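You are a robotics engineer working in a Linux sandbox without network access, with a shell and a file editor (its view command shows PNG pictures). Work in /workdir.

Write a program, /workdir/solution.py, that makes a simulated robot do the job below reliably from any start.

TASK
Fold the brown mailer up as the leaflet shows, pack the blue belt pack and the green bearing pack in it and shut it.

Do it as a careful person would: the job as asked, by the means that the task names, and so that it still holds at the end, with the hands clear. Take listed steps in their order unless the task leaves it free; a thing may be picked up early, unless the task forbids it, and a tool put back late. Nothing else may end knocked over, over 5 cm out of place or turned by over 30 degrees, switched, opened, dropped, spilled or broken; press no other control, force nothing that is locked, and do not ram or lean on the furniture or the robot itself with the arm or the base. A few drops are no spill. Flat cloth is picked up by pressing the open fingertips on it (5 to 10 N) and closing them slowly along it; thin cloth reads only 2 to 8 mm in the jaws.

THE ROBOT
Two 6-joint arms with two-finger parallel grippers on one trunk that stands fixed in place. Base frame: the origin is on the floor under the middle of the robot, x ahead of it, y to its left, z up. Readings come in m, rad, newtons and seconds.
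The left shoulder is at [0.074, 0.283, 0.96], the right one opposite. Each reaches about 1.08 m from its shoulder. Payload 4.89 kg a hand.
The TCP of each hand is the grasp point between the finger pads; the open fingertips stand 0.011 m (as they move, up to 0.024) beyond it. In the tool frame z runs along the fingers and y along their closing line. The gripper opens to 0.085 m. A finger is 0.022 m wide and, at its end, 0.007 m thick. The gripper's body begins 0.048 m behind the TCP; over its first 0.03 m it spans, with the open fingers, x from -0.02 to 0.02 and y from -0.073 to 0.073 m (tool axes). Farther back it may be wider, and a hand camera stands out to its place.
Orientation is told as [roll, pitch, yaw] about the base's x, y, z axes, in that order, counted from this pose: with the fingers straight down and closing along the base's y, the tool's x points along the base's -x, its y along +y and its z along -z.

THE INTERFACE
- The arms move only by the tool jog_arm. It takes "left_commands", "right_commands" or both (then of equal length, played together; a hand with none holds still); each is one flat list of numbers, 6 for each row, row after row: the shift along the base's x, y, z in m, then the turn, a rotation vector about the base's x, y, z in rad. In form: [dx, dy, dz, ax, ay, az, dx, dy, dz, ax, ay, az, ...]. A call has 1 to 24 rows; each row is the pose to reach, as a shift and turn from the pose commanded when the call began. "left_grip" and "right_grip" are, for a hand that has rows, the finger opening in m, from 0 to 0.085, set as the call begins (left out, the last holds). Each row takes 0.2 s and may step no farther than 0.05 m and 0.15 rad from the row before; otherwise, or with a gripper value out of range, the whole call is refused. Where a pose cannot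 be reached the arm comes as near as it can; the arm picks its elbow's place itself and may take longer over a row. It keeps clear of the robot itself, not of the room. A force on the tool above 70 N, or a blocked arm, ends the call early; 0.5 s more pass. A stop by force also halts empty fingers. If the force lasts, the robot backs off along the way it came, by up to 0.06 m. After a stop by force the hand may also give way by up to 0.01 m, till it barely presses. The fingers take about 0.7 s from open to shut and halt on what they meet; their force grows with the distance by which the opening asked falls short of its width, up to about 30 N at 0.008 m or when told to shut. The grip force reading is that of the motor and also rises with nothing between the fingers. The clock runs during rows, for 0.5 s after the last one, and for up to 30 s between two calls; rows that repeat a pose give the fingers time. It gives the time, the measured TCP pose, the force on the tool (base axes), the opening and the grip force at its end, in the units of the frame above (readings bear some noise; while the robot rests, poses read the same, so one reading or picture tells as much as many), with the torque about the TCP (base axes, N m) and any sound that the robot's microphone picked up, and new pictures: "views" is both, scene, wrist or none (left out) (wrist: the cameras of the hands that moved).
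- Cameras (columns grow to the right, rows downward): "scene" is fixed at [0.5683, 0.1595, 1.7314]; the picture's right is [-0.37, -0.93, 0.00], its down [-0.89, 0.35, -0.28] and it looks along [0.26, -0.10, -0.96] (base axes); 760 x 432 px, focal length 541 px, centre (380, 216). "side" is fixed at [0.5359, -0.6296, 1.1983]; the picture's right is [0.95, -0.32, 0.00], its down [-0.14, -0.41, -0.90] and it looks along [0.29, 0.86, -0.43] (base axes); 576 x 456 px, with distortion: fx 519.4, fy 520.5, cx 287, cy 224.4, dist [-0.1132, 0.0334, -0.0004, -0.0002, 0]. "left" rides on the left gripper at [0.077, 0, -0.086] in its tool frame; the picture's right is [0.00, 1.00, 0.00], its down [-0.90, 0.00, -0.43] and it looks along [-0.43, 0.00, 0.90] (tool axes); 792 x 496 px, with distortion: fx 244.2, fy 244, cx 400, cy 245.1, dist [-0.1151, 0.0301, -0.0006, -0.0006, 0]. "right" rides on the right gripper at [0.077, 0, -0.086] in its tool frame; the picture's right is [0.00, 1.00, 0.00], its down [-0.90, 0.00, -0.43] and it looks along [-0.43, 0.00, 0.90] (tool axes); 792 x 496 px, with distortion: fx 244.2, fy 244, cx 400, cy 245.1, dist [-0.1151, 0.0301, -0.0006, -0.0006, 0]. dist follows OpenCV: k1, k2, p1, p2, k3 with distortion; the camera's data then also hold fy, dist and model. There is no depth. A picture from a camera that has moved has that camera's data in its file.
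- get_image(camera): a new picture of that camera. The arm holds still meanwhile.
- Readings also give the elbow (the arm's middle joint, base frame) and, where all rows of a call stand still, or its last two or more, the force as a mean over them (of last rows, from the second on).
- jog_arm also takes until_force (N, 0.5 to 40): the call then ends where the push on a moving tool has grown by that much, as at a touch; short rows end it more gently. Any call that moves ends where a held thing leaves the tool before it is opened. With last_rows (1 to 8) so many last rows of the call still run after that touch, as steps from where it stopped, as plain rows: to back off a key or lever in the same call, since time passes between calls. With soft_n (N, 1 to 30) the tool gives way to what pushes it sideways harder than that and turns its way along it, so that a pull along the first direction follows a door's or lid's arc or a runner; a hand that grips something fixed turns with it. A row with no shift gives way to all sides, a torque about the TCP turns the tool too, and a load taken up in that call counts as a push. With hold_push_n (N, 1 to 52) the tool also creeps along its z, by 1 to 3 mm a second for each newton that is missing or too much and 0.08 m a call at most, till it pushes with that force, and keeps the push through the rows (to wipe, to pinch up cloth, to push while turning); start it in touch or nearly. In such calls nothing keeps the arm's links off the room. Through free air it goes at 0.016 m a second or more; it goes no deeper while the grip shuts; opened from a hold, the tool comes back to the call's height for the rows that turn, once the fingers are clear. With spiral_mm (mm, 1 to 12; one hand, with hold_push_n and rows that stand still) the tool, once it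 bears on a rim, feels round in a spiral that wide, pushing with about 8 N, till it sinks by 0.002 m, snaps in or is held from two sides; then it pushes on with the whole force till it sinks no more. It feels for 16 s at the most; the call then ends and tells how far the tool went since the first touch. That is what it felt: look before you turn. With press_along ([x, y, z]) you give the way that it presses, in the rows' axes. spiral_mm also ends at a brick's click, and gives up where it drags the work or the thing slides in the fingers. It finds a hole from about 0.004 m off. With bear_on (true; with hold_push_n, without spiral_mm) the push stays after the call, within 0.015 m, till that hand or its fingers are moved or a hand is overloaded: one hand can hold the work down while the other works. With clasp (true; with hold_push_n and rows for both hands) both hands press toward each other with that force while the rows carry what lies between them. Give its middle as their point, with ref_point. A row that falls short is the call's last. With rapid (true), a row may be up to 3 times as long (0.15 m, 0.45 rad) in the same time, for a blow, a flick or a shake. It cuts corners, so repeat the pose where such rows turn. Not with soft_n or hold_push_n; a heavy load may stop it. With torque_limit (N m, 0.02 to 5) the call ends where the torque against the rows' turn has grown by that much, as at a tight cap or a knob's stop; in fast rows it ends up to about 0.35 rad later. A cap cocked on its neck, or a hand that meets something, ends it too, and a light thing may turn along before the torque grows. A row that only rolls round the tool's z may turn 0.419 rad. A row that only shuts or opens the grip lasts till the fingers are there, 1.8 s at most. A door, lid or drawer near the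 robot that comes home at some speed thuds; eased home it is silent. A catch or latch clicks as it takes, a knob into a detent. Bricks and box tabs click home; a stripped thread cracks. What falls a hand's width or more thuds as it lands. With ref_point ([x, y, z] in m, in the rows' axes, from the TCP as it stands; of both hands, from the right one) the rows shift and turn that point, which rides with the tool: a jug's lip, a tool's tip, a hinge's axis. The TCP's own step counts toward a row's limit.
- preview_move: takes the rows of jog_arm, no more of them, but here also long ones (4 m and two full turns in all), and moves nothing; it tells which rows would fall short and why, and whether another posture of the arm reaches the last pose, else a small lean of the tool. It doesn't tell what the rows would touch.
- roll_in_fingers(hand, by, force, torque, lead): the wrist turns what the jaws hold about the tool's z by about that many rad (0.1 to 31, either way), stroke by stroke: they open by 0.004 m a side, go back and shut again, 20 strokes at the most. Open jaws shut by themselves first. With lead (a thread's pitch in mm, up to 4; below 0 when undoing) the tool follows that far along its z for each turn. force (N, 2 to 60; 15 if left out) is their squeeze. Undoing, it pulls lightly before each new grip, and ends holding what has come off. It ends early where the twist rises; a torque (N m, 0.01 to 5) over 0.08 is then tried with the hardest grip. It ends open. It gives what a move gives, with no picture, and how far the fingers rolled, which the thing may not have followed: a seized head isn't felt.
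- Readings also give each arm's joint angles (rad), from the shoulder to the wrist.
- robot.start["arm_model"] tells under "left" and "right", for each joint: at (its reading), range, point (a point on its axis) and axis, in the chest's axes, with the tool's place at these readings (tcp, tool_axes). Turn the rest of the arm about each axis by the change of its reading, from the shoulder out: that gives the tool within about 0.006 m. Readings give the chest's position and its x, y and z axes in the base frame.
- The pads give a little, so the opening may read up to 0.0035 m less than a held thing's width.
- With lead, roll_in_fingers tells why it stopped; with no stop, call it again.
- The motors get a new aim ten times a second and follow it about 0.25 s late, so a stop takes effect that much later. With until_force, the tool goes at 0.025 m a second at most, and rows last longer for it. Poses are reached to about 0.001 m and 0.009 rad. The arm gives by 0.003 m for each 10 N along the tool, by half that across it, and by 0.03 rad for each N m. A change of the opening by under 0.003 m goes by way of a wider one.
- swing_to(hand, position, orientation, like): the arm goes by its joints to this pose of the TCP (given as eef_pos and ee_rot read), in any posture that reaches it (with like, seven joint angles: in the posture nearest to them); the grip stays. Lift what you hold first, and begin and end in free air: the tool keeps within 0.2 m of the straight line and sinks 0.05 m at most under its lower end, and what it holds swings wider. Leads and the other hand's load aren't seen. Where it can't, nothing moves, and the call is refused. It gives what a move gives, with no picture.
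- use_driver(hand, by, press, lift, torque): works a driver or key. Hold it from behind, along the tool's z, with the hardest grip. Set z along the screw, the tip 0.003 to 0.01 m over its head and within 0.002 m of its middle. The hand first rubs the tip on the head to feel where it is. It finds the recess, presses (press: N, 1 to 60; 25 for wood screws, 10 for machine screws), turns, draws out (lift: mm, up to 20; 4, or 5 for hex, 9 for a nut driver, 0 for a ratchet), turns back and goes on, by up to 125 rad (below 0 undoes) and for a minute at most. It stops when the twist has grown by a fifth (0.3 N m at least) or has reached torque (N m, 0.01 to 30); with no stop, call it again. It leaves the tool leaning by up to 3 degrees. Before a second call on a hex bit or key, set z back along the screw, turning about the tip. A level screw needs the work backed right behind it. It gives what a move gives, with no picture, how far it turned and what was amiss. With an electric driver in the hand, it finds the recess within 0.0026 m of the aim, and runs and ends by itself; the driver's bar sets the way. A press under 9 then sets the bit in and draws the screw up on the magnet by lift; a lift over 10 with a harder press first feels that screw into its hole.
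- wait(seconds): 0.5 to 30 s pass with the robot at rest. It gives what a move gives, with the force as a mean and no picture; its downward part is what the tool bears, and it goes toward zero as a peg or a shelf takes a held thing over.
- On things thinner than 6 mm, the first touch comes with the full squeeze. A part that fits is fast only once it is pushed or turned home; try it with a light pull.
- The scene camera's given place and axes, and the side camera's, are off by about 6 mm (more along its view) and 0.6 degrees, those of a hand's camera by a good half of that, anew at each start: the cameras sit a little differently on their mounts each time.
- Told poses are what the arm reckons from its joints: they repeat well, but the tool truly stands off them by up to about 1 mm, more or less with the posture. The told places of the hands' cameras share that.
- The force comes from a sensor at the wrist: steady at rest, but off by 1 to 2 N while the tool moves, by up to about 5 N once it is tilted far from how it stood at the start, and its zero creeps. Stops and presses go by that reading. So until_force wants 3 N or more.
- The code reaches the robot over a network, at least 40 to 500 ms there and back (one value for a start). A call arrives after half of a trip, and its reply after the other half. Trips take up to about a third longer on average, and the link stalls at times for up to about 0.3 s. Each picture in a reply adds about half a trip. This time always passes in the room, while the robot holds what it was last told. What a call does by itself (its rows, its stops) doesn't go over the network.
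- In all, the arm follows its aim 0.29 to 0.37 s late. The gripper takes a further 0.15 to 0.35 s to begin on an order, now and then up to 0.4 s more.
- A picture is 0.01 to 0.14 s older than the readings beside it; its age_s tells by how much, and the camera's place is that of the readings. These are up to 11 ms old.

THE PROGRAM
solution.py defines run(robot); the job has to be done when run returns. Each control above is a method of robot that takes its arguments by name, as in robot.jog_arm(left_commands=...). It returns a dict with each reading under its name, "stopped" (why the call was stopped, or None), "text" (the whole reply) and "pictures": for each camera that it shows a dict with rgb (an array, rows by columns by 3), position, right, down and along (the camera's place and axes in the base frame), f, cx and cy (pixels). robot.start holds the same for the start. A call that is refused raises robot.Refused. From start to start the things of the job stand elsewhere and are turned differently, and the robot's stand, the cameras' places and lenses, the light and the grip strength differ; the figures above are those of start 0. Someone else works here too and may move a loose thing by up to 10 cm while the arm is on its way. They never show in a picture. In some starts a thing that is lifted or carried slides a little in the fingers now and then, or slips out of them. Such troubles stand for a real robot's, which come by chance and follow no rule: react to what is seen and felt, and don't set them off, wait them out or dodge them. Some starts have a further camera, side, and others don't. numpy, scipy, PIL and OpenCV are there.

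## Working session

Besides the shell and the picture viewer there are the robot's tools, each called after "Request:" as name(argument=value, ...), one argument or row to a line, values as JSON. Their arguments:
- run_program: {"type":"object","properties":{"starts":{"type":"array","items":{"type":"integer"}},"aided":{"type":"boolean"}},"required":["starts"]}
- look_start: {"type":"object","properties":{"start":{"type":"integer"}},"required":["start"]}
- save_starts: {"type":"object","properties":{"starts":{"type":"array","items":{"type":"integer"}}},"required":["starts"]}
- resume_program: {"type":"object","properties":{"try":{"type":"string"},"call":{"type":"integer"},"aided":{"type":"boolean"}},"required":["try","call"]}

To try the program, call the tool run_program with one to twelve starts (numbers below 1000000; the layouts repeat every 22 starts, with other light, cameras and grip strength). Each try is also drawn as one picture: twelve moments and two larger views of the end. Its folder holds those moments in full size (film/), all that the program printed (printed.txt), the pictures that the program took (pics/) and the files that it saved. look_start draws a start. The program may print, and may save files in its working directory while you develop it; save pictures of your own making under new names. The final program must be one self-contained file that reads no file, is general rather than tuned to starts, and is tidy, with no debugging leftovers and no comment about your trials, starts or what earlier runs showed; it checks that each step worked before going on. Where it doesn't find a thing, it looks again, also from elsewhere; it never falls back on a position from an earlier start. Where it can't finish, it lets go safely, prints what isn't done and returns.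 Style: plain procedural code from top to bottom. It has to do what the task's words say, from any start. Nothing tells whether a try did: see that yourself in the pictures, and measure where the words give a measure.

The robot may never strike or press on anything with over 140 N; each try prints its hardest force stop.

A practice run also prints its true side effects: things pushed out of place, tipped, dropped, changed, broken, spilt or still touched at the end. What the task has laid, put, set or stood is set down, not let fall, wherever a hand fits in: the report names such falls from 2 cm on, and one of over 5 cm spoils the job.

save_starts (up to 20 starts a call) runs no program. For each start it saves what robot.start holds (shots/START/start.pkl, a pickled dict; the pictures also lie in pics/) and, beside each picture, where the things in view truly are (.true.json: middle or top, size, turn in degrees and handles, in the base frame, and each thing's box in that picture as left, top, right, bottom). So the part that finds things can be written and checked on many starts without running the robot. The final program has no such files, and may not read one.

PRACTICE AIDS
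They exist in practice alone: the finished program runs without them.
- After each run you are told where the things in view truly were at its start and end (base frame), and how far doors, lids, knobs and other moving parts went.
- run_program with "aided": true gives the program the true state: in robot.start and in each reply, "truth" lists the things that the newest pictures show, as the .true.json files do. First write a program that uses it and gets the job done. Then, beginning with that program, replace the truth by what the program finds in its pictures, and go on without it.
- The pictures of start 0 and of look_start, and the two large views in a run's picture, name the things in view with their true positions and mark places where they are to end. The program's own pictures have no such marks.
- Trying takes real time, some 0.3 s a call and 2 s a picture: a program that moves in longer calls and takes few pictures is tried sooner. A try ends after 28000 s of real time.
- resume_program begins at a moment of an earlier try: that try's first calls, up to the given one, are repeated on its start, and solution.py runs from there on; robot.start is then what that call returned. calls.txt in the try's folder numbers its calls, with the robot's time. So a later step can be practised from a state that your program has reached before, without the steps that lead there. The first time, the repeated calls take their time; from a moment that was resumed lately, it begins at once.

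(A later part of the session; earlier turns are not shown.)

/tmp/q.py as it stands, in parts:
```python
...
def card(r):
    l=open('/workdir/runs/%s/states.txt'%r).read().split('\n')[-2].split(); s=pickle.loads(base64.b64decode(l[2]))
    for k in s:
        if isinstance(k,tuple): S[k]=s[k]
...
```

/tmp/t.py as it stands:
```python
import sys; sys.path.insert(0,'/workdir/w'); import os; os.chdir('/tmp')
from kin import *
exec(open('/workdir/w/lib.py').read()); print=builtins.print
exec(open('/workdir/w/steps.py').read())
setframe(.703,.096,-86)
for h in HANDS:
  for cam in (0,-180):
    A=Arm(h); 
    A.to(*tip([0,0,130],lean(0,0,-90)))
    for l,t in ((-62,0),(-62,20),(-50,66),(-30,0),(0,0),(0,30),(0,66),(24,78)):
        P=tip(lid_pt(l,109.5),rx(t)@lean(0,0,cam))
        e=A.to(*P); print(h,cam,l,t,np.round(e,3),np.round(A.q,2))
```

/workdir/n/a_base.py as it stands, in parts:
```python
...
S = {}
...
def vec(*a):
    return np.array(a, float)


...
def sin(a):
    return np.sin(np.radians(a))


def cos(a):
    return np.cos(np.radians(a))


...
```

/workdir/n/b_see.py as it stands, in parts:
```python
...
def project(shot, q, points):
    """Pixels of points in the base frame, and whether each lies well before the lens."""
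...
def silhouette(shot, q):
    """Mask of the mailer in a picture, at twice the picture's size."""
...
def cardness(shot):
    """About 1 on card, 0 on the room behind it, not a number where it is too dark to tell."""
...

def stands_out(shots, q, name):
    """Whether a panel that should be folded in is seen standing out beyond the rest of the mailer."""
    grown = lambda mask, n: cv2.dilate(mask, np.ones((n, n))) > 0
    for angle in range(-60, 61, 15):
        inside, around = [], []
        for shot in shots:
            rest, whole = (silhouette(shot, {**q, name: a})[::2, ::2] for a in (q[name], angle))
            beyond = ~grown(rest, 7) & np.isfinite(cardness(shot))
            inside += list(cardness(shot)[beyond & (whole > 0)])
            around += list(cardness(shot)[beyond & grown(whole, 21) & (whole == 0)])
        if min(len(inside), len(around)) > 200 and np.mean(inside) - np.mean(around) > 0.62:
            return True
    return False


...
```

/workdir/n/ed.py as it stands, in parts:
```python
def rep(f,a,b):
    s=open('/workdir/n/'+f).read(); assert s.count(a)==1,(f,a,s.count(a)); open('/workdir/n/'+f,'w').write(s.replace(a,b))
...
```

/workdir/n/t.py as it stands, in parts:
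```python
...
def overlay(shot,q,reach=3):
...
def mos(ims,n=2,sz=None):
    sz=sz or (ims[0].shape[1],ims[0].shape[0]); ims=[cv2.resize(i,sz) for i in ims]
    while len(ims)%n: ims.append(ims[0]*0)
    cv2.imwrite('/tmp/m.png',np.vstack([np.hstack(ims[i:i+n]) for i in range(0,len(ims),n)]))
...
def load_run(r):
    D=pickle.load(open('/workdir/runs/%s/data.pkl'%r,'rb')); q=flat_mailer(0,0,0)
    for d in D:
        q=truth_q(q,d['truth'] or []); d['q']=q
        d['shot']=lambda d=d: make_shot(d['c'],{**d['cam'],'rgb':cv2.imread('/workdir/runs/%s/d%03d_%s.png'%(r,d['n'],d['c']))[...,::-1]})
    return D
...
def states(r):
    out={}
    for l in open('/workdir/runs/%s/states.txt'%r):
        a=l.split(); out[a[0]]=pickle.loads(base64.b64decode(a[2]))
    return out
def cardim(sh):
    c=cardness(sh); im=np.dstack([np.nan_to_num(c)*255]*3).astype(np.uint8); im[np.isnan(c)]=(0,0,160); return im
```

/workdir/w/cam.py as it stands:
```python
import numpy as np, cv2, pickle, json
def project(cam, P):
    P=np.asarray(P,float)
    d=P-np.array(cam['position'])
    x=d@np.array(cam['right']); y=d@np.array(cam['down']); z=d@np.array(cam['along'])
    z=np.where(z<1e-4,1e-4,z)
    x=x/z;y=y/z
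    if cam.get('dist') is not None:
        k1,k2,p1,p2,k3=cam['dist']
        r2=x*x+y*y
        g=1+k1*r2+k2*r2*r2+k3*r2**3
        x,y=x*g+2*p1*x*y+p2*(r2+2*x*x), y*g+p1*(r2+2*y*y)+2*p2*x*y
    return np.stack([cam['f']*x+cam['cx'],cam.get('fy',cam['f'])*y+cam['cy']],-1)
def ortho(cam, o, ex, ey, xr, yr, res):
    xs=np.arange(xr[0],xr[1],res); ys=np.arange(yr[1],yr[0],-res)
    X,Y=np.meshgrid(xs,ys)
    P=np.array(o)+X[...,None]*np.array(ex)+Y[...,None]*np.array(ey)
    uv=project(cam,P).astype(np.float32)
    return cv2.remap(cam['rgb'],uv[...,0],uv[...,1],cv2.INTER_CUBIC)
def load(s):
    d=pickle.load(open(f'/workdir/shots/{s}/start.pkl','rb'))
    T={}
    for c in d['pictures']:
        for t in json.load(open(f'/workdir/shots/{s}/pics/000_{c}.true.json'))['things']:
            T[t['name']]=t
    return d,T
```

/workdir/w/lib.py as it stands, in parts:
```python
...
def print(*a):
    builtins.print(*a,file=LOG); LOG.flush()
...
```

```bash
cd /workdir; sed -n 420,815p n/d_steps.py
```

```text
def grips_on(name, h, camera, tilt):
    """The ways to use one lean of a hand on a pack, each with its cost.

    A 'stow' grip suits the box, after a 'shift' the pack is gripped anew, and a 'pull' only draws it from behind.
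    The blue pack is stowed by its upper half, or the hand's knuckles would wedge between the long walls.
    """
    across = camera % 180 == 0
    depth, width = PACKS[name] if across else PACKS[name][::-1]
    grip = {'hand': h, 'camera': camera, 'tilt': tilt, 'use': 'shift', 'shift': 0, 'low': 3.5, 'width': width,
            'open': min(85, width + (12 if in_box(name) else 22)), 'azimuth': pack_place(name)[1]}
    apart = min(width - 16, 50)
    grips = [(120 + tilt, {**grip, 'use': 'pull', 'shift': -depth / 2 - 19 - tilt / 4, 'width': apart, 'open': apart})]
    if width < 80 and tilt < 45:
        grips += [(30 + tilt + width / 9, grip)] + [(44 + tilt, {**grip, 'shift': depth / 2 - 14})] * across
    if across == (name == 'blue') and not tilt:
        grips.append((0, {**grip, 'use': 'stow', 'low': 8 if across else 3.5}))
    return grips


def choose_grip(name):
    """The plainest grip on a pack that an arm can reach and that keeps the hand off the mailer."""
    middle, azimuth = pack_place(name)
    choices = []
    for h in ['left'] if table_beside() and not before_box(name) else HANDS:
        detour = 100 * (SIDE[h] * middle[0] < -60 and not before_box(name)) - SIDE[h] * middle[0] / 99
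        for camera in range(-270, 91, 90):
            for tilt in (0, 15, 25, 33, 41, 50) if -205 < azimuth + camera < (40 if table_beside() else 25) else ():
                choices += [(cost + detour, grip) for cost, grip in grips_on(name, h, camera, tilt)]
    choices = [grip for _, grip in sorted(choices, key=lambda c: c[0])]
    for margin in (25, 0):
        for grip in choices:
            poses = [over_pack(grip, name, 0)] + ([pulled(grip, name)] if grip['use'] == 'pull' else [])
            if (all(suits_arm(grip['hand'], pose, margin) for pose in poses)
                    and all(clearance(p, grip['open']) > 3 for p in poses + [over_pack(grip, name, 2 * margin)])):
                return grip
    if in_box(name):
        return choices[0]
    raise GiveUp(f'the {name} pack lies where no hand can take it')


def held_place(name, grip):
    """Like pack_place, but with the azimuth counted from the end that the grip was chosen for."""
    middle, azimuth = pack_place(name)
    return middle, grip['azimuth'] + wrap(azimuth - grip['azimuth'], 180)


def over_pack(grip, name, back):
    p, R = grip_pose(grip, *held_place(name, grip), 3 * in_box(name))
    return p - back * R[:, 2], R


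def pulled(grip, name):
    """Where the hand is when it has drawn the pack nearer."""
    way = held_place(name, grip)[1] + grip['camera']
    return shifted(over_pack(grip, name, 0), (85 * cos(way), 85 * sin(way), 0))


def spot_from_above(name, grip, span):
    """Look at a pack from the hand over it. True if it lies about where it was thought to, and within reach."""
    _, place, yaw = S[name]
    S[name] = find_pack(take(grip['hand']), S['mailer'], name, place, span)
    return (S[name] and np.linalg.norm(S[name][1] - place) < 25 and abs(wrap(S[name][2] - yaw, 180)) < 12
            and reach_to_spare(grip['hand'], over_pack(grip, name, 0)) > 6)


def pick_up(name):
    """Come down on a pack, looking at it on the way, and grip it. Gives the grip, or None for a new try."""
    grip = choose_grip(name)
    h = grip['hand']
    back = next((d for d in (110, 85, 60) if reach_to_spare(h, over_pack(grip, name, d)) > 5), 40)
    hover = over_pack(grip, name, back)
    x, y, _ = to_mailer(hover[0])
    if before_box(name):
        by_way_of = SIDE[h] * 100, -150, 160
    else:
        by_way_of = (-205, min(y, 200), 210) if table_beside() else (SIDE[h] * max(abs(x), 230), min(y, 120), 150)
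    way = [] if in_box(name) else [(to_base(by_way_of), hover[1])]
    if table_beside() and h == 'right':
        go('left', shifted(home('left'), (40, 0, 200)))
    go(h, way + [hover], 85)
    if spot_from_above(name, grip, 170):
        go(h, over_pack(grip, name, 32 + 30 * in_box(name)), grip['open'])
        if spot_from_above(name, grip, 130) and go(h, [over_pack(grip, name, d) for d in (20, 0)], until_force=9):
            if grip['use'] == 'pull':
                go(h, pulled(grip, name), step=15)
                go(h, here(h, (0, 0, 45)), pause=0)
                S[name] = find_pack(take(h), S['mailer'], name, S[name][1], 170)
            else:
                set_grip(h, 0)
                if holding(grip):
                    return grip
        go(h, [here(h), here(h), here(h, (0, 0, 70))], grip['open'], pause=0)
    move({h: way + [home(h)], OTHER[h]: [here(OTHER[h])] * len(way) + [home(OTHER[h])]})
    return None


def holding(grip):
    return -6 < opening_of(grip['hand']) - grip['width'] < 3


def carry(name, grip):
    """Set the pack down in the box or, if the grip does not allow that, beside it for a new grip."""
    h, s, stowing = grip['hand'], SIDE[grip['hand']], grip['use'] == 'stow'
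    middle, azimuth = held_place(name, grip)
    camera = azimuth + grip['camera']
    gate = (-20, -190) if before_box(name) else (s * (205 if table_beside() else 225), 25)
    if stowing:
        camera = -90 if name == 'green' else 0 if camera > -90 else -180
    elif table_beside() and middle[1] > 60:
        gate = (-200, 265)
    else:
        camera = np.clip(camera, -130, -50)
    at = lambda x, y, z, a=camera - grip['camera']: grip_pose(grip, vec(x, y, 0), a, z)
    x, y, z = (*gate, -3) if not stowing else (0, -1.5, 4.5) if name == 'blue' else (0, -20, 0)
    if in_box(name):
        path = [at(*middle[:2], 22, azimuth)] + ([] if stowing else [at(0, 0, 75), at(x, y, 75)])
    elif before_box(name):
        path = [at(*middle[:2], 10, azimuth), at(*gate, 10)] + [at(x, -150, 10), at(x, -145, 75), at(x, y, 75)] * stowing
    else:
        wide = (s * max(s * middle[0], s * gate[0]), min(middle[1], 200))
        if gate[1] > 200:
            wide = (min(middle[0] + 50, gate[0]), gate[1])
        path = [at(*middle[:2], 10, azimuth), at(*wide, 10, azimuth), at(*gate, 10)]
        if stowing:
            path += [at(s * 185, y, 10), at(s * 175, y, 75), at(x, y, 75)]
    if go(h, path + [at(x, y, 22 if stowing else 10)], carrying=True) and holding(grip):
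        go(h, at(x, y, z), until_force=4, pause=0, carrying=True)
        if name == 'green' and stowing and tip_of(h)[2] > 16:
            go(h, [at(x, y, 22), at(x, y - 7, 22), at(x, y - 7, z)], until_force=4, pause=0, carrying=True)
    S[name] = (0, to_base((*tip_of(h)[:2], 16)), S['mailer']['yaw'] + camera - grip['camera'])
    go(h, here(h, (0, 0, 0.5)), grip['width'] + (5 if name == 'blue' else 8), pause=3)
    x, y, z = tip_of(h)
    go(h, [here(h, (0, 0, 30)), tip((x, y, max(z + 30, 120)), lean(camera=camera))], pause=0)
    both(home)


def push_blue_back():
    """With two fingers, which also set it straight, push the blue pack back to make room for the green one."""
    (x, y, _), azimuth = pack_place('blue')
    fingers = lambda y, z: tip((np.clip(x, -20, 20), y, z), lean(), 36)
    start = max(y - 40 - 30 * abs(sin(azimuth)), -41)
    go('left', [fingers(-20, 120), fingers(start, 70), fingers(start, 28)], 36)
    if go('left', fingers(start, 9), until_force=6, pause=0):
        go('left', fingers(-6, 9), step=12)
    go('left', [here('left', (0, -4, 1)), fingers(-16, 110), home('left')])


def lies_right(name):
    (x, y, _), azimuth = pack_place(name)
    length, width = PACKS[name]
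    half_x = (length * cos(azimuth) + width * abs(sin(azimuth))) / 2
    half_y = (length * abs(sin(azimuth)) + width * cos(azimuth)) / 2
    return abs(x) + half_x < 78 and (y - half_y > 2 if name == 'blue' else y - half_y > -48 and y + half_y < 12)


def stow(name):
    for _ in range(10):
        if S[name] is None:
            seek_pack(name)
        (x, y, _), azimuth = pack_place(name)
        if in_box(name) and lies_right(name):
            return
        if name == 'blue' and abs(x) < 22 and 25 * abs(sin(azimuth)) - 7 < y < 55 and abs(azimuth) < 25:
            push_blue_back()
        else:
            grip = pick_up(name)
            if grip is None:
                continue
            carry(name, grip)
        look()
        seek_pack(name)
    raise GiveUp(f'the {name} pack could not be laid in the box')


# ---------------------------------------------------------------- shutting

def on_lid(angle, along, before=0, x=0):
    """A point so far along the lid and before its inner face; the angle counts from upright."""
    return vec(x, 56.5 - along * sin(angle) - before * cos(angle), 59.5 + along * cos(angle) - before * sin(angle))


def lid_angle():
    return S['mailer']['back'] + S['mailer']['lid'] - 90


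def hold_box(y):
    """The right hand holds the box down by its right roll."""
    finger = lambda x, z: tip((x, y, z), lean(20, 0, 0), offset=(-11, 0, 0))
    go('right', [finger(150, 120), finger(88, 85), finger(88, 70)], 0)
    bear_down('right', 18)


def free_box():
    ease_off('right')
    go('right', [here('right', (60, 0, 50)), home('right')])


def on_flap(lid, tilt, along):
    """The left jaws on the flap, their tips so far along it from its crease."""
    return tip(on_lid(lid, 109.5) + along * vec(0, -sin(tilt), cos(tilt)), rx(tilt) @ lean(camera=-180))


def take_lid():
    """Raise the lid with open jaws astride its flap, and pinch it."""
    def astride(lid, tilt, depth, gap=0):
        point = on_lid(lid, 161) - depth * vec(0, -sin(tilt), cos(tilt)) - (28.5 - gap) * vec(0, cos(tilt), sin(tilt))
        return tip(point, rx(tilt) @ lean(camera=-180), 60)

    start = min(lid_angle(), -10)
    tilt = lambda lid: np.interp(lid, [-50, -10], [15, 0])
    approach = [astride(start, tilt(start), depth, 14) for depth in (-40, -25, 20)]
    go('left', [shifted(approach[0], (-120, -60, 10))] + approach[1:], 60)
    go('left', [astride(a, tilt(a), np.interp(a, [-45, -5], [20, 44])) for a in np.linspace(start, 0, 7)])
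    go('left', on_flap(0, 0, -12), 24, step=12)
    set_grip('left', 0)
    if not 1.5 < opening_of('left') < 7:
        raise GiveUp('the lid was not caught')


def crease_wings():
    """While the left hand holds the lid, the right one wipes each wing flat; it springs back to square."""
    ease_off('right')
    go('right', [here('right', (50, -20, 40)), tip((150, -40, 135), lean(65, -90))], pause=0)
    for s in (1, -1):
        finger = lambda x, before: tip(on_lid(0, 74, before, s * x), lean(65, -90), offset=(-11, 0, 0))
        go('right', [finger(145, 75), finger(145, 7)], pause=0)
        go('right', [finger(*p) for p in ((135, 8), (125, 16), (112, 28), (90, 34), (70, 34), (56, 26), (50, 16))], step=10)
        go('right', finger(48, 3), until_force=5, pause=0)
        go('right', [finger(50, 25), finger(56, 45), finger(56, 75)], step=15, pause=0)
    go('right', [tip((150, -40, 135), lean(65, -90)), home('right')])


def crease_flap():
    """Bend the flap far over, then bring the lid forward so that it stays near upright."""
    set_grip('left', 12)
    go('left', on_flap(0, 0, 4), pause=0)
    set_grip('left', 0)
    go('left', [on_flap(a, np.interp(a, [-62, 0], [58, 0]), 4) for a in range(-8, -63, -6)])
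    go('left', [on_flap(a, np.interp(a, [-56, 0, 16], [58, 62, 70]), 4) for a in range(-56, 17, 8)])
    go('left', [on_flap(a, 64, 4) for a in (6, -4)], pause=0)
    set_grip('left', 40)
    go('left', [on_flap(-4, 64, 80), tip((-110, -60, 220), rx(30) @ lean(camera=-180)), home('left')])


def shut_lid():
    """One open finger brings the lid down while the other turns the flap in behind the front wall."""
    R = lean(camera=-180)
    rear = lambda y, z: tip((-20, y - 35, z), R, 70)
    behind = lambda lid, below, give=0: rear(*on_lid(lid, 109.5 - below, -1.5)[1:] - vec(0, give))
    start = lid_angle()
    _, y, z = on_lid(start, 109.5)
    go('left', [tip((-170, 30, 225), R), rear(y + 14, max(z + 52, 200)), rear(y + 14, z - 22)], 85)
    go('left', [behind(a, 22) for a in np.linspace(start, 58, 8)], 78)
    go('left', here('left'), 70, pause=2)
    go('left', [behind(58, 50), behind(58, 76)], step=8)
    go('left', [behind(*p) for p in ((62, 76), (66, 74, 1.5), (72, 70, 3), (77, 67, 3.5), (80, 66, 3.5))], step=4)
    go('left', [behind(83, 56, 2), behind(88, 50)], step=5)
    go('left', rear(-2, 50), until_force=14, pause=0)
    go('left', [rear(-2, 130), tip((-170, -10, 200), R), home('left')])


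# ---------------------------------------------------------------- the job

def fold_walls():
    side = 'left' if sideways() else 'right'
    fold(raise_back_wall, ['left'], 'the back wall', back=72, left_wing=18)
    hold_base('left', OTHER[side])
    fold(lambda: raise_front_wall(side), ['right'], 'the front wall', front=80)


def fold_all_ears():
    """Fold the four ears in and lift the left side. A mailer that lies sideways is turned on the way."""
    if sideways():
        fold_ears('right', 'left')
        lift_side('right', 'left')
        go('right', home('right'))
        free_base('left', 'right')
        look()
        turn_mailer(STATIONS['right ears'])
        h = 'right'
    else:
        fold_ears('right', 'right')
        free_base('left', 'left')
        look()
        h = 'left'
    hold_base(OTHER[h], OTHER[h])
    fold_ears(h, h)
    if h == 'left':
        lift_side(h, h)
    right_walls(h)
    free_base(OTHER[h], OTHER[h])
    look(front=80, back=72)


def prepare_sides():
    if table_beside():
        turn_mailer(STATIONS['left roll'])
    hold_ears('right')
    fold(lambda: lean_lid_back('left'), ['left'], 'the lid', lid=-52)


def roll_left():
    roll_side('left', 'right')
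    free_ears('right')
    if table_beside():
        move_box('left', STATIONS['right roll'], hold_push_n=2, press_along=[0, 0, -1])
        press('left', 8)
        go('right', home('right'))
    look('right')


def roll_right():
    lift_side('right', 'right')
    roll_side('right')
    press('left', 50, 7.5, pause=8)
    press('left', 8, 0)
    release_roll('right')
    if not table_beside():
        slide_onto_table()
    release_roll('left')
    look()


def pack_both():
    for name in PACKS:
        stow(name)


def crease_lid():
    hold_box(-42)
    take_lid()
    crease_wings()
    hold_box(-30)
    crease_flap()
    free_box()
    S['mailer'] = {**S['mailer'], 'back': 90.0, 'lid': -5.0, 'flap': 58.0, 'left wing': 90.0, 'right wing': 90.0}
    look()
    if any(stands_out(S['shots'], S['mailer'], h + ' wing') for h in HANDS):
        raise GiveUp('a wing of the lid would not fold')


def is_shut():
    """Whether the lid is down, with neither its wings nor its flap left outside."""
    S['mailer'] = {**S['mailer'], 'back': 88.0, 'lid': 44.0, 'flap': 55.0}
    if not look(lid=92, flap=90) or lid_angle() < 85:
        return False
    for name in ('left wing', 'right wing', 'flap'):
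        if stands_out(S['shots'], S['mailer'], name):
            raise GiveUp(f"the lid's {name} is outside")
    return True


def shut():
    for _ in range(3):
        hold_box(-15)
        shut_lid()
        free_box()
        if is_shut():
            return
    raise GiveUp('the lid would not stay shut')


def let_go():
    """Open the hands and take them up and away."""
    for h in HANDS:
        try:
            S['aim'][h] = measured(h)
            go(h, (S['aim'][h][0] + vec(0, 0, 2), S['aim'][h][1]), min(85, opening_of(h) + 20), pause=3)
            p, R = measured(h)
            S['aim'][h] = p, R
            go(h, [(p - 50 * R[:, 2], R), (p - 50 * R[:, 2] + vec(-20, 0, 70), R)], until_force=15)
        except (GiveUp, S['robot'].Refused):
            print(f'The {h} hand could not be drawn back.')


def run(robot):
    S.update(robot=robot, reply=robot.start, clicks=0, sag=dict.fromkeys(HANDS, 0.0))
    S['aim'] = {h: measured(h) for h in HANDS}
    try:
        survey()
        feel_table()
        bring_to_edge()
        fold_walls()
        fold_all_ears()
        prepare_sides()
        roll_left()
        roll_right()
        pack_both()
        crease_lid()
        shut()
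        print('The mailer is folded, packed and shut.')
    except (GiveUp, robot.Refused) as trouble:
        let_go()
        print(f'Not done, the mailer is not packed and shut: {trouble}.')
```

```bash
cd /workdir; cat n/z_dev.py n/t.py n/ends.py; python3 n/ends.py 052
```

```text
# ======== DEV LAYER ========
import inspect as _insp, pickle as _pk, time as _tm, base64 as _b64
_L=open('log.txt','w'); _D=[]; _T={}; _N=[0]
_NM={'front wall':'front','back wall':'back','lid':'lid','tuck flap':'flap'}
for _h in HANDS: _NM.update({_h+' outer wall':_h+' outer',_h+' wall top':_h+' top',_h+' inner wall':_h+' inner',_h+' front ear':_h+' front ear',_h+' back ear':_h+' back ear',_h+' lid wing':_h+' wing'})
_SH={v:(''.join(w[0] for w in v.split()) if ' ' in v else v) for v in _NM.values()}
def _log(*a): print(*a,file=_L); _L.flush()
_SKIP={'play','move','go','both','<lambda>','jog_arm','get_image','take','<listcomp>','set_grip','_w','fold','_look','_where','_fp'}
def _where():
    f=[x for x in _insp.stack(0)[1:] if x.function not in _SKIP]
    return f[0].function if f[0].function not in('press','bear_down','ease_off') else f[0].function[:4]+'/'+[x.function for x in f if x.function not in('press','bear_down','ease_off')][0]
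def _truth(r):
    T={t['name']:t for t in r.get('truth') or []}; _T.update(T); return T
def _tq(T):
    if 'brown mailer' not in T: return None
    m=T['brown mailer']; a=m['yaw']; A=[(0,0)]; B=[m['centre'][:2]]
    for k,p in {'left outer wall':(-93.3,0),'right outer wall':(93.3,0),'front wall':(0,-56.5),'back wall':(0,56.5)}.items():
        if 'brown mailer '+k in T: A.append(p); B.append(T['brown mailer '+k]['pivot'][:2])
    A=vec(*A); B=1000*vec(*B)
    if len(A)>2:
        a0=A-A.mean(0); b0=B-B.mean(0); a=float(np.clip(np.degrees(np.arctan2((a0[:,0]*b0[:,1]-a0[:,1]*b0[:,0]).sum(),(a0*b0).sum())),a-.5,a+.5))
    return (B-A@rz(a)[:2,:2].T).mean(0),a,m['tilt']
def _tline(T,est=False):
    s=''; t=_tq(T)
    if t and 'mailer' in S: s+='off(%.1f %.1f %.1f t%d)'%(*to_mailer(vec(*t[0],740))[:2],wrap(t[1]-S['mailer']['yaw']),t[2])
    for k,v in _NM.items():
        if 'brown mailer '+k in T:
            a=T['brown mailer '+k]['now']; e=S['mailer'][v] if est else a
            if abs(e-a)>5 or v in('front','back') or abs(a)>3 and not (80<a<95 and (v.endswith(('ear','outer')) or est)): s+=' %s=%.0f'%(_SH[v],a)+('(%.0f)'%e if abs(e-a)>2.5 else '')
    return s
class _Proxy:
    def __init__(s,r): s.r=r; s.start=r.start; s.Refused=r.Refused; s.seen={}
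    def get_image(s,camera,quiet=False):
        r=s.r.get_image(camera=camera); _N[0]+=1; s.seen.update(_truth(r)); p=r['pictures'][camera]
        cv2.imwrite('d%03d_%s.png'%(_N[0],camera),p['rgb'][...,::-1])
        _D.append(dict(n=_N[0],c=camera,cam={k:v for k,v in p.items() if k!='rgb'},truth=r.get('truth'),where=_where(),est=S.get('mailer')))
        _pk.dump(_D,open('data.pkl','wb')); return r
    def jog_arm(s,**k):
        r=s.r.jog_arm(**k); _N[0]+=1; old=S['reply']; S['reply']=r; w=_where(); s.seen={}
        t='#%d %.0fs %s'%(_N[0],r['time_s'],w); hs=[h for h in HANDS if h+'_commands' in k]
        for h in hs: t+=' %s(%.1f %.1f %.1f) F(%.0f %.0f %.0f) w%.1f/%.0f'%(h[0].upper(),*tip_of(h),*(frame()[0].T@vec(*r[h+'_force'])),opening_of(h),r[h+'_grip_force']) if 'mailer' in S else ''
        x=[l for l in r['text'].split('\n') if not l.startswith(('left_','right_','time_s','chest','stops so far','left joints','right joints'))]
        t+=' '+' | '.join('TOUCH' if 'by as much as was asked' in l else l[:260] for l in x)
        if w in WATCH and _AID:
            s.get_image(hs[0]); t+='  >#%d '%_N[0]+_tline(s.seen)
        _log(t); return r
_look0=look
def _look(*a,**k):
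    try: ok=_look0(*a,**k)
    finally: _D[-1]['fit']=S['mailer']
    _log('   LOOK #%d %s ok=%d a=%.2f (%.0f %.0f %.1f)'%(_N[0],_where(),ok,S['agree'],S['mailer']['x'],S['mailer']['y'],S['mailer']['yaw']),_tline(S['robot'].seen,True) if _AID else ' '.join('%s=%.0f'%(_SH[k],S['mailer'][k]) for k in _SH if abs(S['mailer'][k])>4 and (' ' not in k or not 80<S['mailer'][k]<96))); return ok
look=_look
_fp0=find_pack
def _fp(shots,q,name,*a):
    f=_fp0(shots,q,name,*a); t=[v for k,v in _T.items() if k.startswith(name+' b')]
    _log('   PACK',name,len(shots),f and '%.2f (%.0f %.0f) %.0f'%(f[0],*to_mailer(f[1])[:2],wrap(f[2]-S['mailer']['yaw'],180)),t and 'true (%.0f %.0f %.0f) %.0f'%(*to_mailer(1000*vec(*t[0]['centre'])),wrap(t[0]['yaw']-S['mailer']['yaw'],180))); return f
find_pack=_fp
_cg0=choose_grip
def choose_grip(name):
    g=_cg0(name); _log('   GRIP',g and list(g.values())); return g
_STEPS=[l.strip()[:-2] for l in _insp.getsource(run).split('\n') if l.startswith(' '*8) and l.strip().endswith('()') and 'let_go' not in l] if 0 else STEPNAMES
def _wrapstep(name):
    f=globals()[name]
    def _w():
        global RESUME
        if RESUME:
            if RESUME[0]!=name: return
            S.update(_pk.loads(_b64.b64decode(RESUME[2]))); _N[0]=RESUME[1]; RESUME=None
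        st=_b64.b64encode(_pk.dumps({k:v for k,v in S.items() if k not in('robot','shots','survey','reply')}|{'reply':{k:v for k,v in S['reply'].items() if k not in('pictures','truth')}})).decode()
        open('states.txt','a').write('%s %d %s\n'%(name,_N[0],st)); _log('== %s call %d'%(name,_N[0]),'edge %.1f %.1f %.1f'%station() if 'edge' in S else '')
        if name==STOP: raise SystemExit
        f()
    globals()[name]=_w
for _n in _STEPS: _wrapstep(_n)
_run0=run; _lg0=let_go
def let_go():
    import sys; _log('GIVE UP',repr(sys.exc_info()[1]))
    for c in('scene','left','right'): S['robot'].get_image(c)
    _log(_tline(S['robot'].seen)); _lg0()
def run(robot):
    global _AID
    _AID='truth' in robot.start or RESUME is not None and AIDED
    try: _run0(_Proxy(robot))
    except SystemExit: pass
    except Exception:
        import traceback; _log(traceback.format_exc())
    _log('END cpu %.0f'%_tm.process_time())
import sys,pickle,json,time,glob
sys.path.insert(0,'/workdir/w')
exec(open('/workdir/n/a_base.py').read()); exec(open('/workdir/n/b_see.py').read())
import cam as C
np.set_printoptions(precision=2,suppress=True,linewidth=200)
NAMES={'front wall':'front','back wall':'back','lid':'lid','tuck flap':'flap'}
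for h in HANDS:
    NAMES.update({h+' outer wall':h+' outer',h+' wall top':h+' top',h+' inner wall':h+' inner',h+' front ear':h+' front ear',h+' back ear':h+' back ear',h+' lid wing':h+' wing'})
def overlay(shot,q,reach=3):
    im=np.clip(shot['rgb'][...,::-1]*(200/np.percentile(shot['rgb'],95)),0,255).astype(np.uint8).copy()
    q={**q,**shot.get('fixed',{})}
    m=silhouette(shot,q)[::2,::2]; im[(m-cv2.erode(m,np.ones((2,2))))>0]=(255,0,0)
    mm=match_outline(shot,q,reach)
    if mm:
        R,t=place_panels(q); P=np.einsum('nij,nj->ni',R[mm['panel']],mm['flat'])+t[mm['panel']]; px=project(shot,q,P)[0]
        px=px+mm['normal']*(mm['goal']-(px*mm['normal']).sum(1))[:,None]
        for p in px: cv2.circle(im,(int(round(p[0])),int(round(p[1]))),1,(0,0,255),-1)
    return im
def mos(ims,n=2,sz=None):
    sz=sz or (ims[0].shape[1],ims[0].shape[0]); ims=[cv2.resize(i,sz) for i in ims]
    while len(ims)%n: ims.append(ims[0]*0)
    cv2.imwrite('/tmp/m.png',np.vstack([np.hstack(ims[i:i+n]) for i in range(0,len(ims),n)]))
def truth_q(q,tr):
    q=dict(q); T={t['name']:t for t in tr}
    for k,v in NAMES.items():
        if 'brown mailer '+k in T: q[v]=T['brown mailer '+k]['now']
    if 'brown mailer' in T:
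        m=T['brown mailer']; a=m['yaw']; A=[(0,0)]; B=[m['centre'][:2]]
        for k,p in {'left outer wall':(-93.3,0),'right outer wall':(93.3,0),'front wall':(0,-56.5),'back wall':(0,56.5)}.items():
            if 'brown mailer '+k in T: A.append(p); B.append(T['brown mailer '+k]['pivot'][:2])
        A=vec(*A); B=1000*vec(*B)
        if len(A)>2:
            a0=A-A.mean(0); b0=B-B.mean(0); a=float(np.clip(np.degrees(np.arctan2((a0[:,0]*b0[:,1]-a0[:,1]*b0[:,0]).sum(),(a0*b0).sum())),a-.5,a+.5))
        q['x'],q['y']=(B-A@rz(a)[:2,:2].T).mean(0); q['yaw']=a
    return q
def load_run(r):
    D=pickle.load(open('/workdir/runs/%s/data.pkl'%r,'rb')); q=flat_mailer(0,0,0)
    for d in D:
        q=truth_q(q,d['truth'] or []); d['q']=q
        d['shot']=lambda d=d: make_shot(d['c'],{**d['cam'],'rgb':cv2.imread('/workdir/runs/%s/d%03d_%s.png'%(r,d['n'],d['c']))[...,::-1]})
    return D
CAM={(h,i):(3 if i<3 else 0.35) for h in HANDS for i in range(6)}
import base64
def states(r):
    out={}
    for l in open('/workdir/runs/%s/states.txt'%r):
        a=l.split(); out[a[0]]=pickle.loads(base64.b64decode(a[2]))
    return out
def cardim(sh):
    c=cardness(sh); im=np.dstack([np.nan_to_num(c)*255]*3).astype(np.uint8); im[np.isnan(c)]=(0,0,160); return im
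# contact sheet of the last hand pictures of a batch: python3 n/ends.py 051
import sys,glob,cv2,numpy as np
ims=[]
for d in sorted(glob.glob('/workdir/runs/%s_*'%sys.argv[1]),key=lambda s:int(s.split('start')[1])):
    f=cv2.imread(d+'/film.png'); h=f.shape[0]; im=cv2.resize(f[600:,:],None,fx=.5,fy=.5,interpolation=cv2.INTER_AREA) if len(sys.argv)>2 else None
    if im is None:
        im=cv2.imread(sorted(glob.glob(d+'/film/*.png'))[-1]); im=cv2.resize(im,(420,240),interpolation=cv2.INTER_AREA)
    cv2.putText(im,d.split('start')[1],(4,22),0,.7,(0,255,255),2); ims.append(im)
n=2 if len(sys.argv)>2 else 3
while len(ims)%n: ims.append(ims[0]*0)
H=min(i.shape[0] for i in ims); ims=[i[:H] for i in ims]
cv2.imwrite('/tmp/e.png',np.vstack([np.hstack(ims[i:i+n]) for i in range(0,len(ims),n)]))
```

View /tmp/e.png

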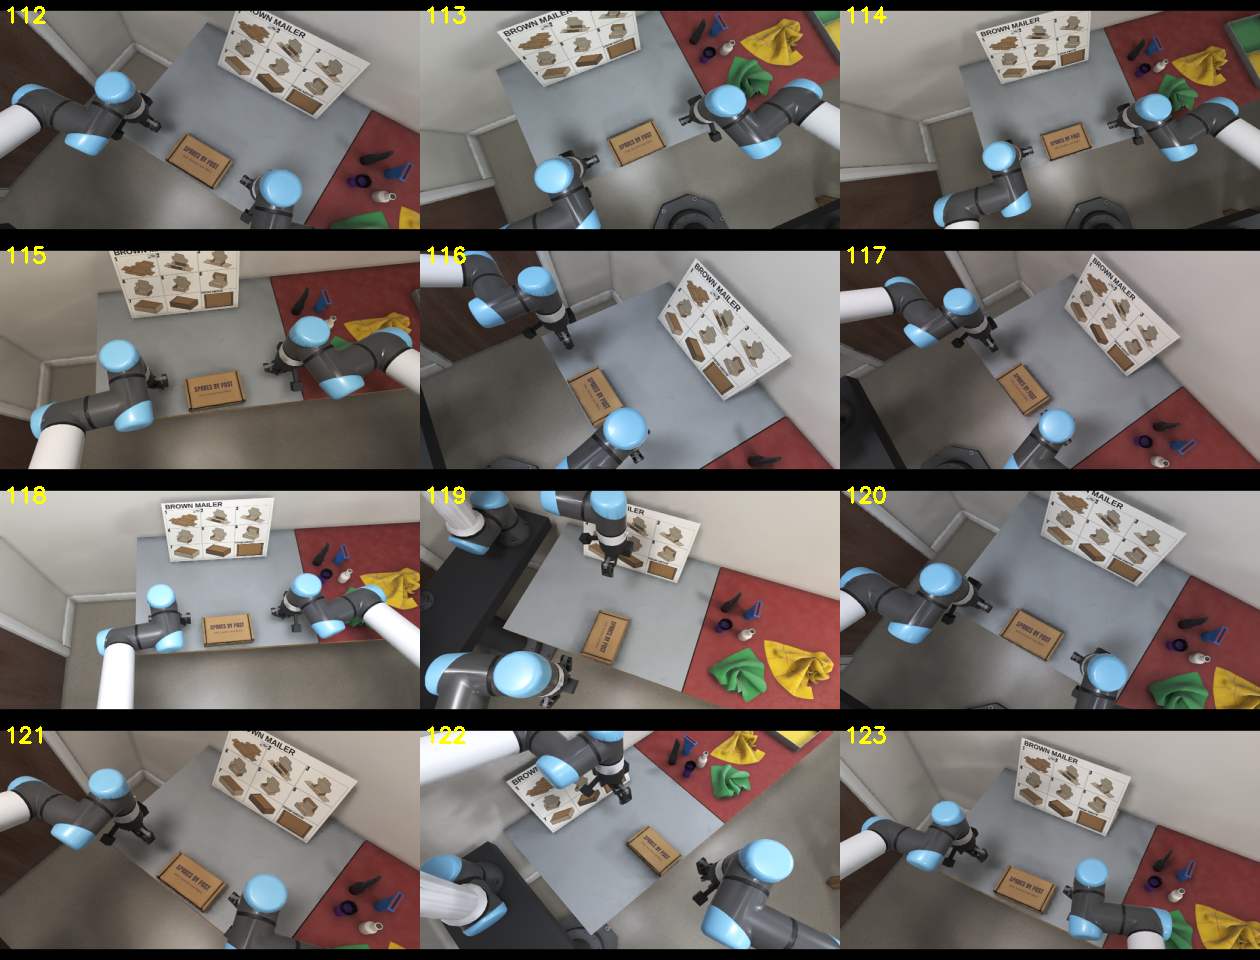

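```bash
cd /workdir; ls runs/052_start119 | tail -20; tail -12 runs/052_start119/log.txt; tail -12 runs/052_start122/log.txt
```

```text
d219_right.png
d220_left.png
d221_right.png
d253_left.png
d254_right.png
d269_left.png
d270_right.png
d284_left.png
d285_right.png
d286_scene.png
d287_left.png
d288_right.png
data.pkl
film
film.png
log.txt
pics
printed.txt
solution.py
states.txt
#280 663s shut_lid L(-19.8 -33.9 56.7) F(-1 4 15) w71.9/7 
#281 668s shut_lid L(-199.6 0.5 142.7) F(1 -0 1) w70.1/0 
#282 669s ease/free_box R(98.3 -15.4 64.5) F(1 -1 -1) w0.0/33 
#283 673s free_box R(199.7 0.3 135.4) F(-0 -0 -1) w0.0/33 
   LOOK #285 is_shut ok=1 a=0.93 (616 109 -88.2) front=89 back=92 lid=92 flap=90
GIVE UP GiveUp("the lid's right wing is outside")

#289 678s let_go L(-199.6 -4.1 149.7) F(0 0 -0) w85.3/0 
#290 684s let_go L(-200.6 -24.5 269.9) F(0 0 -1) w85.3/0 
#291 686s let_go R(200.2 1.1 136.9) F(-1 -0 -0) w20.1/0 
#292 692s let_go R(199.8 -19.1 257.4) F(-0 -0 -1) w20.1/0 
END cpu 14
#253 550s shut_lid L(-19.5 -33.5 56.6) F(-2 3 12) w72.3/6 
#254 555s shut_lid L(-199.8 0.2 143.2) F(0 0 1) w70.7/0 
#255 556s ease/free_box R(98.6 -15.2 64.0) F(0 -1 -0) w0.0/34 
#256 560s free_box R(199.8 0.4 135.4) F(0 -0 -0) w0.0/33 
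   LOOK #258 is_shut ok=1 a=0.98 (618 108 -88.6) front=86 back=92 lid=90 flap=90
GIVE UP GiveUp("the lid's right wing is outside")

#262 564s let_go L(-199.5 2.4 150.0) F(-0 -0 0) w85.1/0 
#263 570s let_go L(-200.3 -17.9 269.9) F(0 -0 0) w85.1/0 
#264 571s let_go R(199.7 -1.2 137.2) F(0 0 -0) w19.8/0 
#265 577s let_go R(199.6 -21.7 257.6) F(0 0 -0) w19.8/0 
END cpu 14
```

```bash
cd /workdir; cat > /tmp/so.py <<'E'
exec(open('/workdir/n/t.py').read())
ims=[]
for r,ns in (('052_start119',(284,285)),('052_start122',(257,258))):
    D=load_run(r); st=states(r)['shut']; S.update(st)
    ds=[d for d in D if d['n'] in ns]; q=ds[-1]['fit']; shots=[d['shot']() for d in ds]
    grown = lambda mask, n: cv2.dilate(mask, np.ones((n, n))) > 0
    name='right wing'; best=None
    for angle in range(-60, 61, 15):
        row=[];I=[];A=[]
        for shot in shots:
            rest, whole = (silhouette(shot, {**q, name: a})[::2, ::2] for a in (q[name], angle))
            beyond = ~grown(rest, 7) & np.isfinite(cardness(shot))
            i=cardness(shot)[beyond & (whole > 0)]; a=cardness(shot)[beyond & grown(whole, 21) & (whole == 0)]
            row.append('%d %.2f / %d %.2f'%(len(i),i.mean() if len(i) else 0,len(a),a.mean() if len(a) else 0)); I+=list(i);A+=list(a)
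        sc=np.mean(I)-np.mean(A) if min(len(I),len(A))>200 else 0
        if best is None or sc>best[0]: best=(sc,angle)
        print(r,angle,row,'%.2f'%sc)
    sh=shots[1]; qq={**q,name:best[1]}
    ims+=[overlay(sh,qq),cardim(sh)]
mos(ims,2)
E
python3 /tmp/so.py
```

```text
052_start119 -60 ['6149 0.27 / 6455 0.14', '0 0.00 / 6104 0.15'] 0.12
052_start119 -45 ['5827 0.27 / 6488 0.14', '0 0.00 / 6104 0.15'] 0.12
052_start119 -30 ['5224 0.26 / 6597 0.14', '0 0.00 / 6104 0.15'] 0.11
052_start119 -15 ['4122 0.25 / 6846 0.14', '209 0.88 / 6378 0.17'] 0.13
052_start119 0 ['2047 0.25 / 7205 0.14', '578 0.90 / 6536 0.16'] 0.24
052_start119 15 ['87 0.24 / 6627 0.13', '725 0.85 / 6582 0.16'] 0.64
052_start119 30 ['0 0.00 / 6297 0.12', '674 0.86 / 6556 0.16'] 0.72
052_start119 45 ['0 0.00 / 6297 0.12', '439 0.94 / 6462 0.16'] 0.80
052_start119 60 ['0 0.00 / 6297 0.12', '124 0.90 / 6320 0.17'] 0.00
052_start122 -60 ['5756 0.30 / 5690 0.16', '0 0.00 / 6121 0.15'] 0.15
052_start122 -45 ['5480 0.30 / 5712 0.16', '0 0.00 / 6121 0.15'] 0.15
052_start122 -30 ['4997 0.30 / 5780 0.16', '0 0.00 / 6121 0.15'] 0.14
052_start122 -15 ['4207 0.29 / 5931 0.16', '220 0.88 / 6394 0.17'] 0.16
052_start122 0 ['2763 0.29 / 6273 0.16', '582 0.89 / 6550 0.15'] 0.24
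052_start122 15 ['481 0.28 / 6430 0.16', '724 0.84 / 6597 0.15'] 0.46
052_start122 30 ['0 0.00 / 5952 0.15', '669 0.85 / 6572 0.15'] 0.70
052_start122 45 ['0 0.00 / 5952 0.15', '429 0.93 / 6464 0.15'] 0.78
052_start122 60 ['0 0.00 / 5952 0.15', '106 0.85 / 6322 0.17'] 0.00
```

View /tmp/m.png

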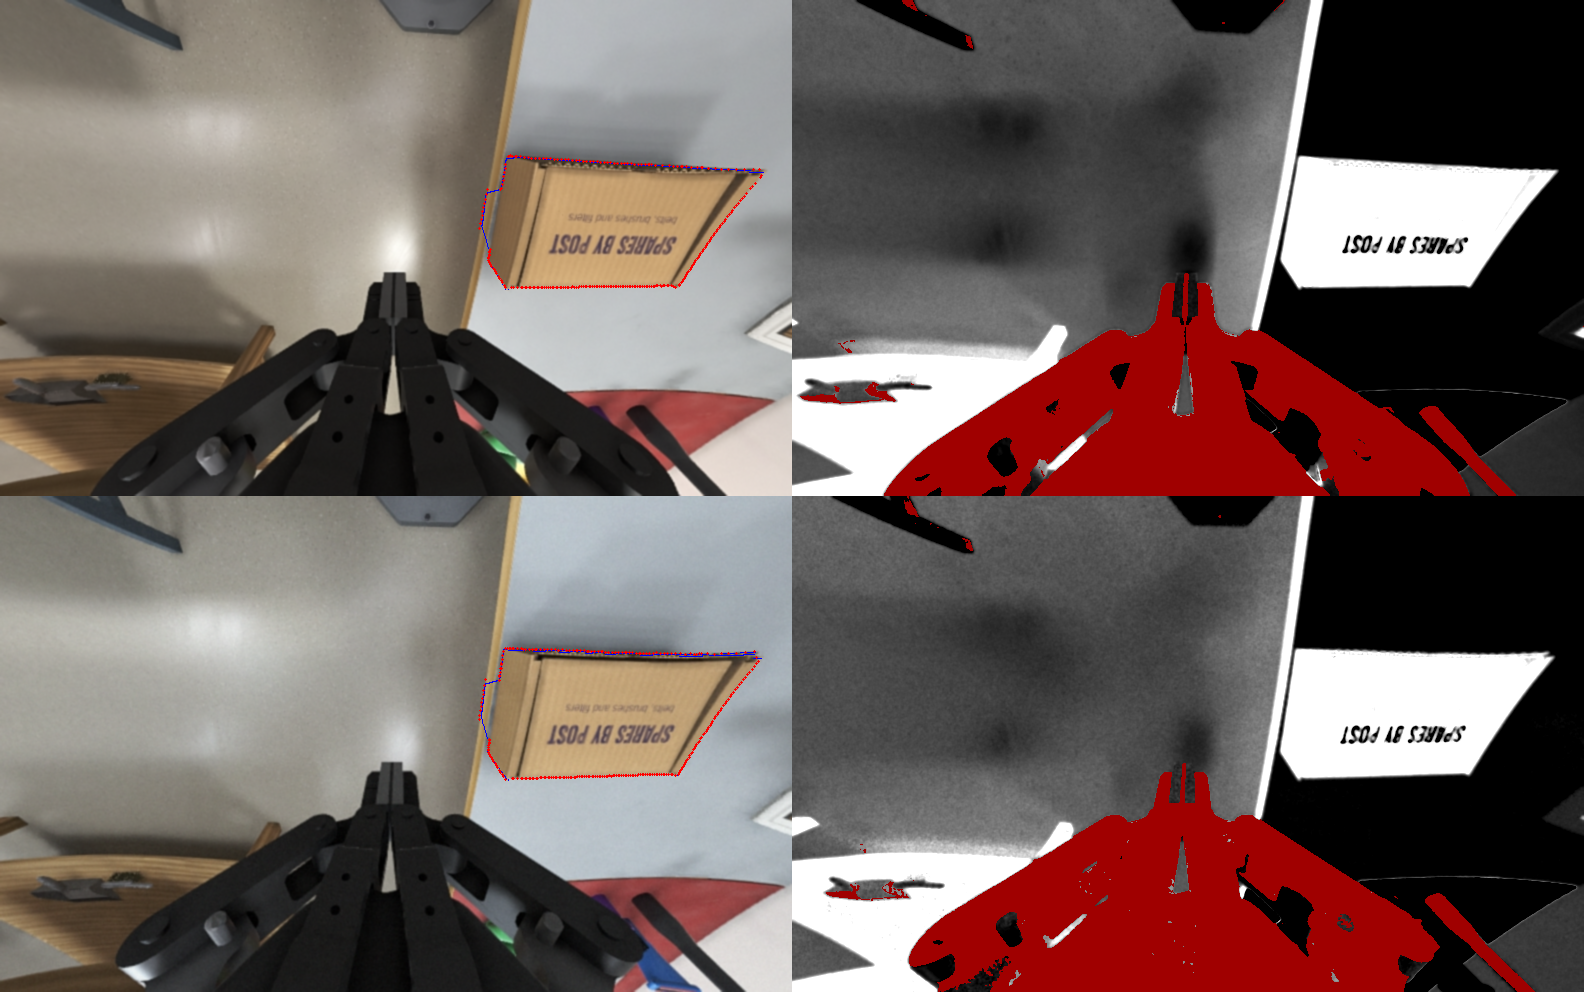

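```bash
cd /workdir; cp -r n bak/n_ctx12a; cat > /tmp/p.py <<'E'
exec(open('/workdir/n/ed.py').read())
rep('b_see.py','''def stands_out(shots, q, name):''','''def table_rim(shot, q):
    """Mask of the table's wooden rim, which has much the colour of card."""
    yaw, on_edge = S['edge']
    line = vec(*on_edge, q['z']) + np.arange(-600, 600, 10)[:, None] * vec(cos(yaw), sin(yaw), 0)
    mask = np.zeros(shot['red'].shape, np.uint8)
    for below in (0, 10, 20):
        pixels, ahead = project(shot, q, line - vec(0, 0, below))
        cv2.polylines(mask, [pixels[ahead].astype(np.int32)], False, 1, 11)
    return mask > 0


def stands_out(shots, q, name):''')
rep('b_see.py','''beyond = ~grown(rest, 7) & np.isfinite(cardness(shot))''','''beyond = ~grown(rest, 7) & ~table_rim(shot, q) & np.isfinite(cardness(shot))''')
E
cat n/ed.py; python3 /tmp/p.py
cat > /tmp/so2.py <<'E'
exec(open('/workdir/n/t.py').read())
import os
def score(shots,q,name):
    grown = lambda mask, n: cv2.dilate(mask, np.ones((n, n))) > 0
    best=(0,None)
    for angle in range(-60, 61, 15):
        inside, around = [], []
        for shot in shots:
            rest, whole = (silhouette(shot, {**q, name: a})[::2, ::2] for a in (q[name], angle))
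            beyond = ~grown(rest, 7) & ~table_rim(shot, q) & np.isfinite(cardness(shot))
            inside += list(cardness(shot)[beyond & (whole > 0)])
            around += list(cardness(shot)[beyond & grown(whole, 21) & (whole == 0)])
        if min(len(inside), len(around)) > 200:
            s=np.mean(inside) - np.mean(around)
            if s>best[0]: best=(s,angle,len(inside))
    return '%s %.2f %s'%(name[0]+name[-4],best[0],best[1:])
ims=[]
for r in ['041_start0']+sorted(os.path.basename(x) for p in('050','051','052') for x in glob.glob('/workdir/runs/%s_*'%p)):
    try: D=load_run(r); st=states(r)['shut']
    except Exception as e: print(r,'no'); continue
    S.update(st); out=[]
    for i,d in enumerate(D):
        if 'fit' in d and d['where'] in('is_shut','crease_lid','look','shut') and i>len(D)-12:
            shots=[x['shot']() for x in D[i-1:i+1]]; q=d['fit']
            out.append('| lid %.0f '%q['lid']+' '.join(score(shots,q,n) for n in(('left wing','right wing','flap') if q['lid']>60 else('left wing','right wing'))))
            if r in('052_start119','052_start122','052_start112','041_start0') and q['lid']>60:
                im=overlay(shots[1],q); im[table_rim(shots[1],q)]//=2; ims.append(im)
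    print(r,*out,flush=True)
mos(ims,2)
E
python3 /tmp/so2.py
```

```text
def rep(f,a,b):
    s=open('/workdir/n/'+f).read(); assert s.count(a)==1,(f,a,s.count(a)); open('/workdir/n/'+f,'w').write(s.replace(a,b))
def fn(f,name,new):
    import re
    s=open('/workdir/n/'+f).read(); m=re.search(r'^def %s\(.*?(?=^\n\n(?:def |# ---|[A-Z_]+ =)|\Z)'%name,s,re.S|re.M); assert m,name
    open('/workdir/n/'+f,'w').write(s[:m.start()]+new.strip('\n')+'\n'+s[m.end():])
041_start0 | lid -2 lw 0.00 (None,) rw 0.92 (15, 3062)
050_start12 no
050_start31 no
050_start34 | lid -52 lw 0.00 (None,) rw 0.00 (None,) | lid -2 lw 0.00 (None,) rw 0.00 (None,)
050_start9 | lid -49 lw 0.00 (None,) rw 0.00 (None,) | lid -7 lw 0.00 (None,) rw 0.00 (None,)
051_start100 no
051_start101 | lid -52 lw 0.06 (-30, 810) rw 0.00 (None,) | lid -3 lw 0.00 (None,) rw 0.00 (None,)
051_start102 | lid -51 lw 0.04 (30, 374) rw 0.00 (None,) | lid -3 lw 0.00 (None,) rw 0.00 (None,)
051_start103 | lid -52 lw 0.11 (-30, 959) rw 0.00 (None,) | lid -3 lw 0.00 (None,) rw 0.00 (None,)
051_start104 no
051_start105 | lid -51 lw 0.01 (-60, 715) rw 0.00 (None,) | lid -3 lw 0.00 (None,) rw 0.00 (None,)
051_start106 | lid -54 lw 0.07 (-45, 567) rw 0.00 (None,) | lid -2 lw 0.00 (None,) rw 0.00 (None,)
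051_start107 | lid -54 lw 0.12 (-30, 543) rw 0.00 (None,) | lid -1 lw 0.00 (None,) rw 0.00 (None,)
051_start108 | lid -53 lw 0.02 (-30, 864) rw 0.00 (None,) | lid -3 lw 0.00 (None,) rw 0.00 (None,)
051_start109 | lid -55 lw 0.21 (30, 427) rw 0.00 (None,) | lid -3 lw 0.00 (None,) rw 0.00 (None,)
051_start110 | lid -53 lw 0.05 (-15, 640) rw 0.00 (None,) | lid -2 lw 0.00 (None,) rw 0.00 (None,)
051_start111 | lid -54 lw 0.09 (-30, 705) rw 0.00 (None,) | lid -1 lw 0.00 (None,) rw 0.00 (None,)
052_start112 | lid -54 lw 0.02 (-30, 791) rw 0.00 (None,) | lid -2 lw 0.00 (None,) rw 0.00 (None,)
052_start113 | lid -52 lw 0.05 (-15, 812) rw 0.00 (None,) | lid -2 lw 0.00 (None,) rw 0.00 (None,)
052_start114 | lid -53 lw 0.02 (-60, 496) rw 0.00 (None,) | lid -1 lw 0.00 (None,) rw 0.00 (None,)
052_start115 | lid -54 lw 0.00 (None,) rw 0.00 (None,) | lid -1 lw 0.00 (None,) rw 0.00 (None,)
052_start116 | lid -52 lw 0.04 (-30, 816) rw 0.00 (None,) | lid -3 lw 0.00 (None,) rw 0.00 (None,)
052_start117 | lid -52 lw 0.03 (-15, 874) rw 0.00 (None,) | lid -4 lw 0.00 (None,) rw 0.00 (None,)
052_start118 | lid -53 lw 0.08 (-30, 751) rw 0.00 (None,) | lid -2 lw 0.00 (None,) rw 0.00 (None,)
052_start119 | lid -2 lw 0.00 (None,) rw 0.00 (None,) | lid 46 lw 0.00 (None,) rw 0.26 (-15, 1329) | lid 92 lw 0.00 (None,) rw 0.19 (-60, 6149) ff 0.00 (None,)
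052_start120 | lid -54 lw 0.04 (-30, 938) rw 0.00 (None,) | lid -2 lw 0.00 (None,) rw 0.00 (None,)
052_start121 | lid -53 lw 0.00 (None,) rw 0.00 (None,) | lid -1 lw 0.00 (None,) rw 0.00 (None,)
052_start122 | lid -50 lw 0.00 (None,) rw 0.00 (None,) | lid -2 lw 0.00 (None,) rw 0.00 (None,) | lid 90 lw 0.00 (None,) rw 0.22 (-60, 5756) ff 0.00 (-60, 12074)
052_start123 | lid -53 lw 0.04 (-15, 974) rw 0.00 (None,) | lid -2 lw 0.00 (None,) rw 0.00 (None,)
```

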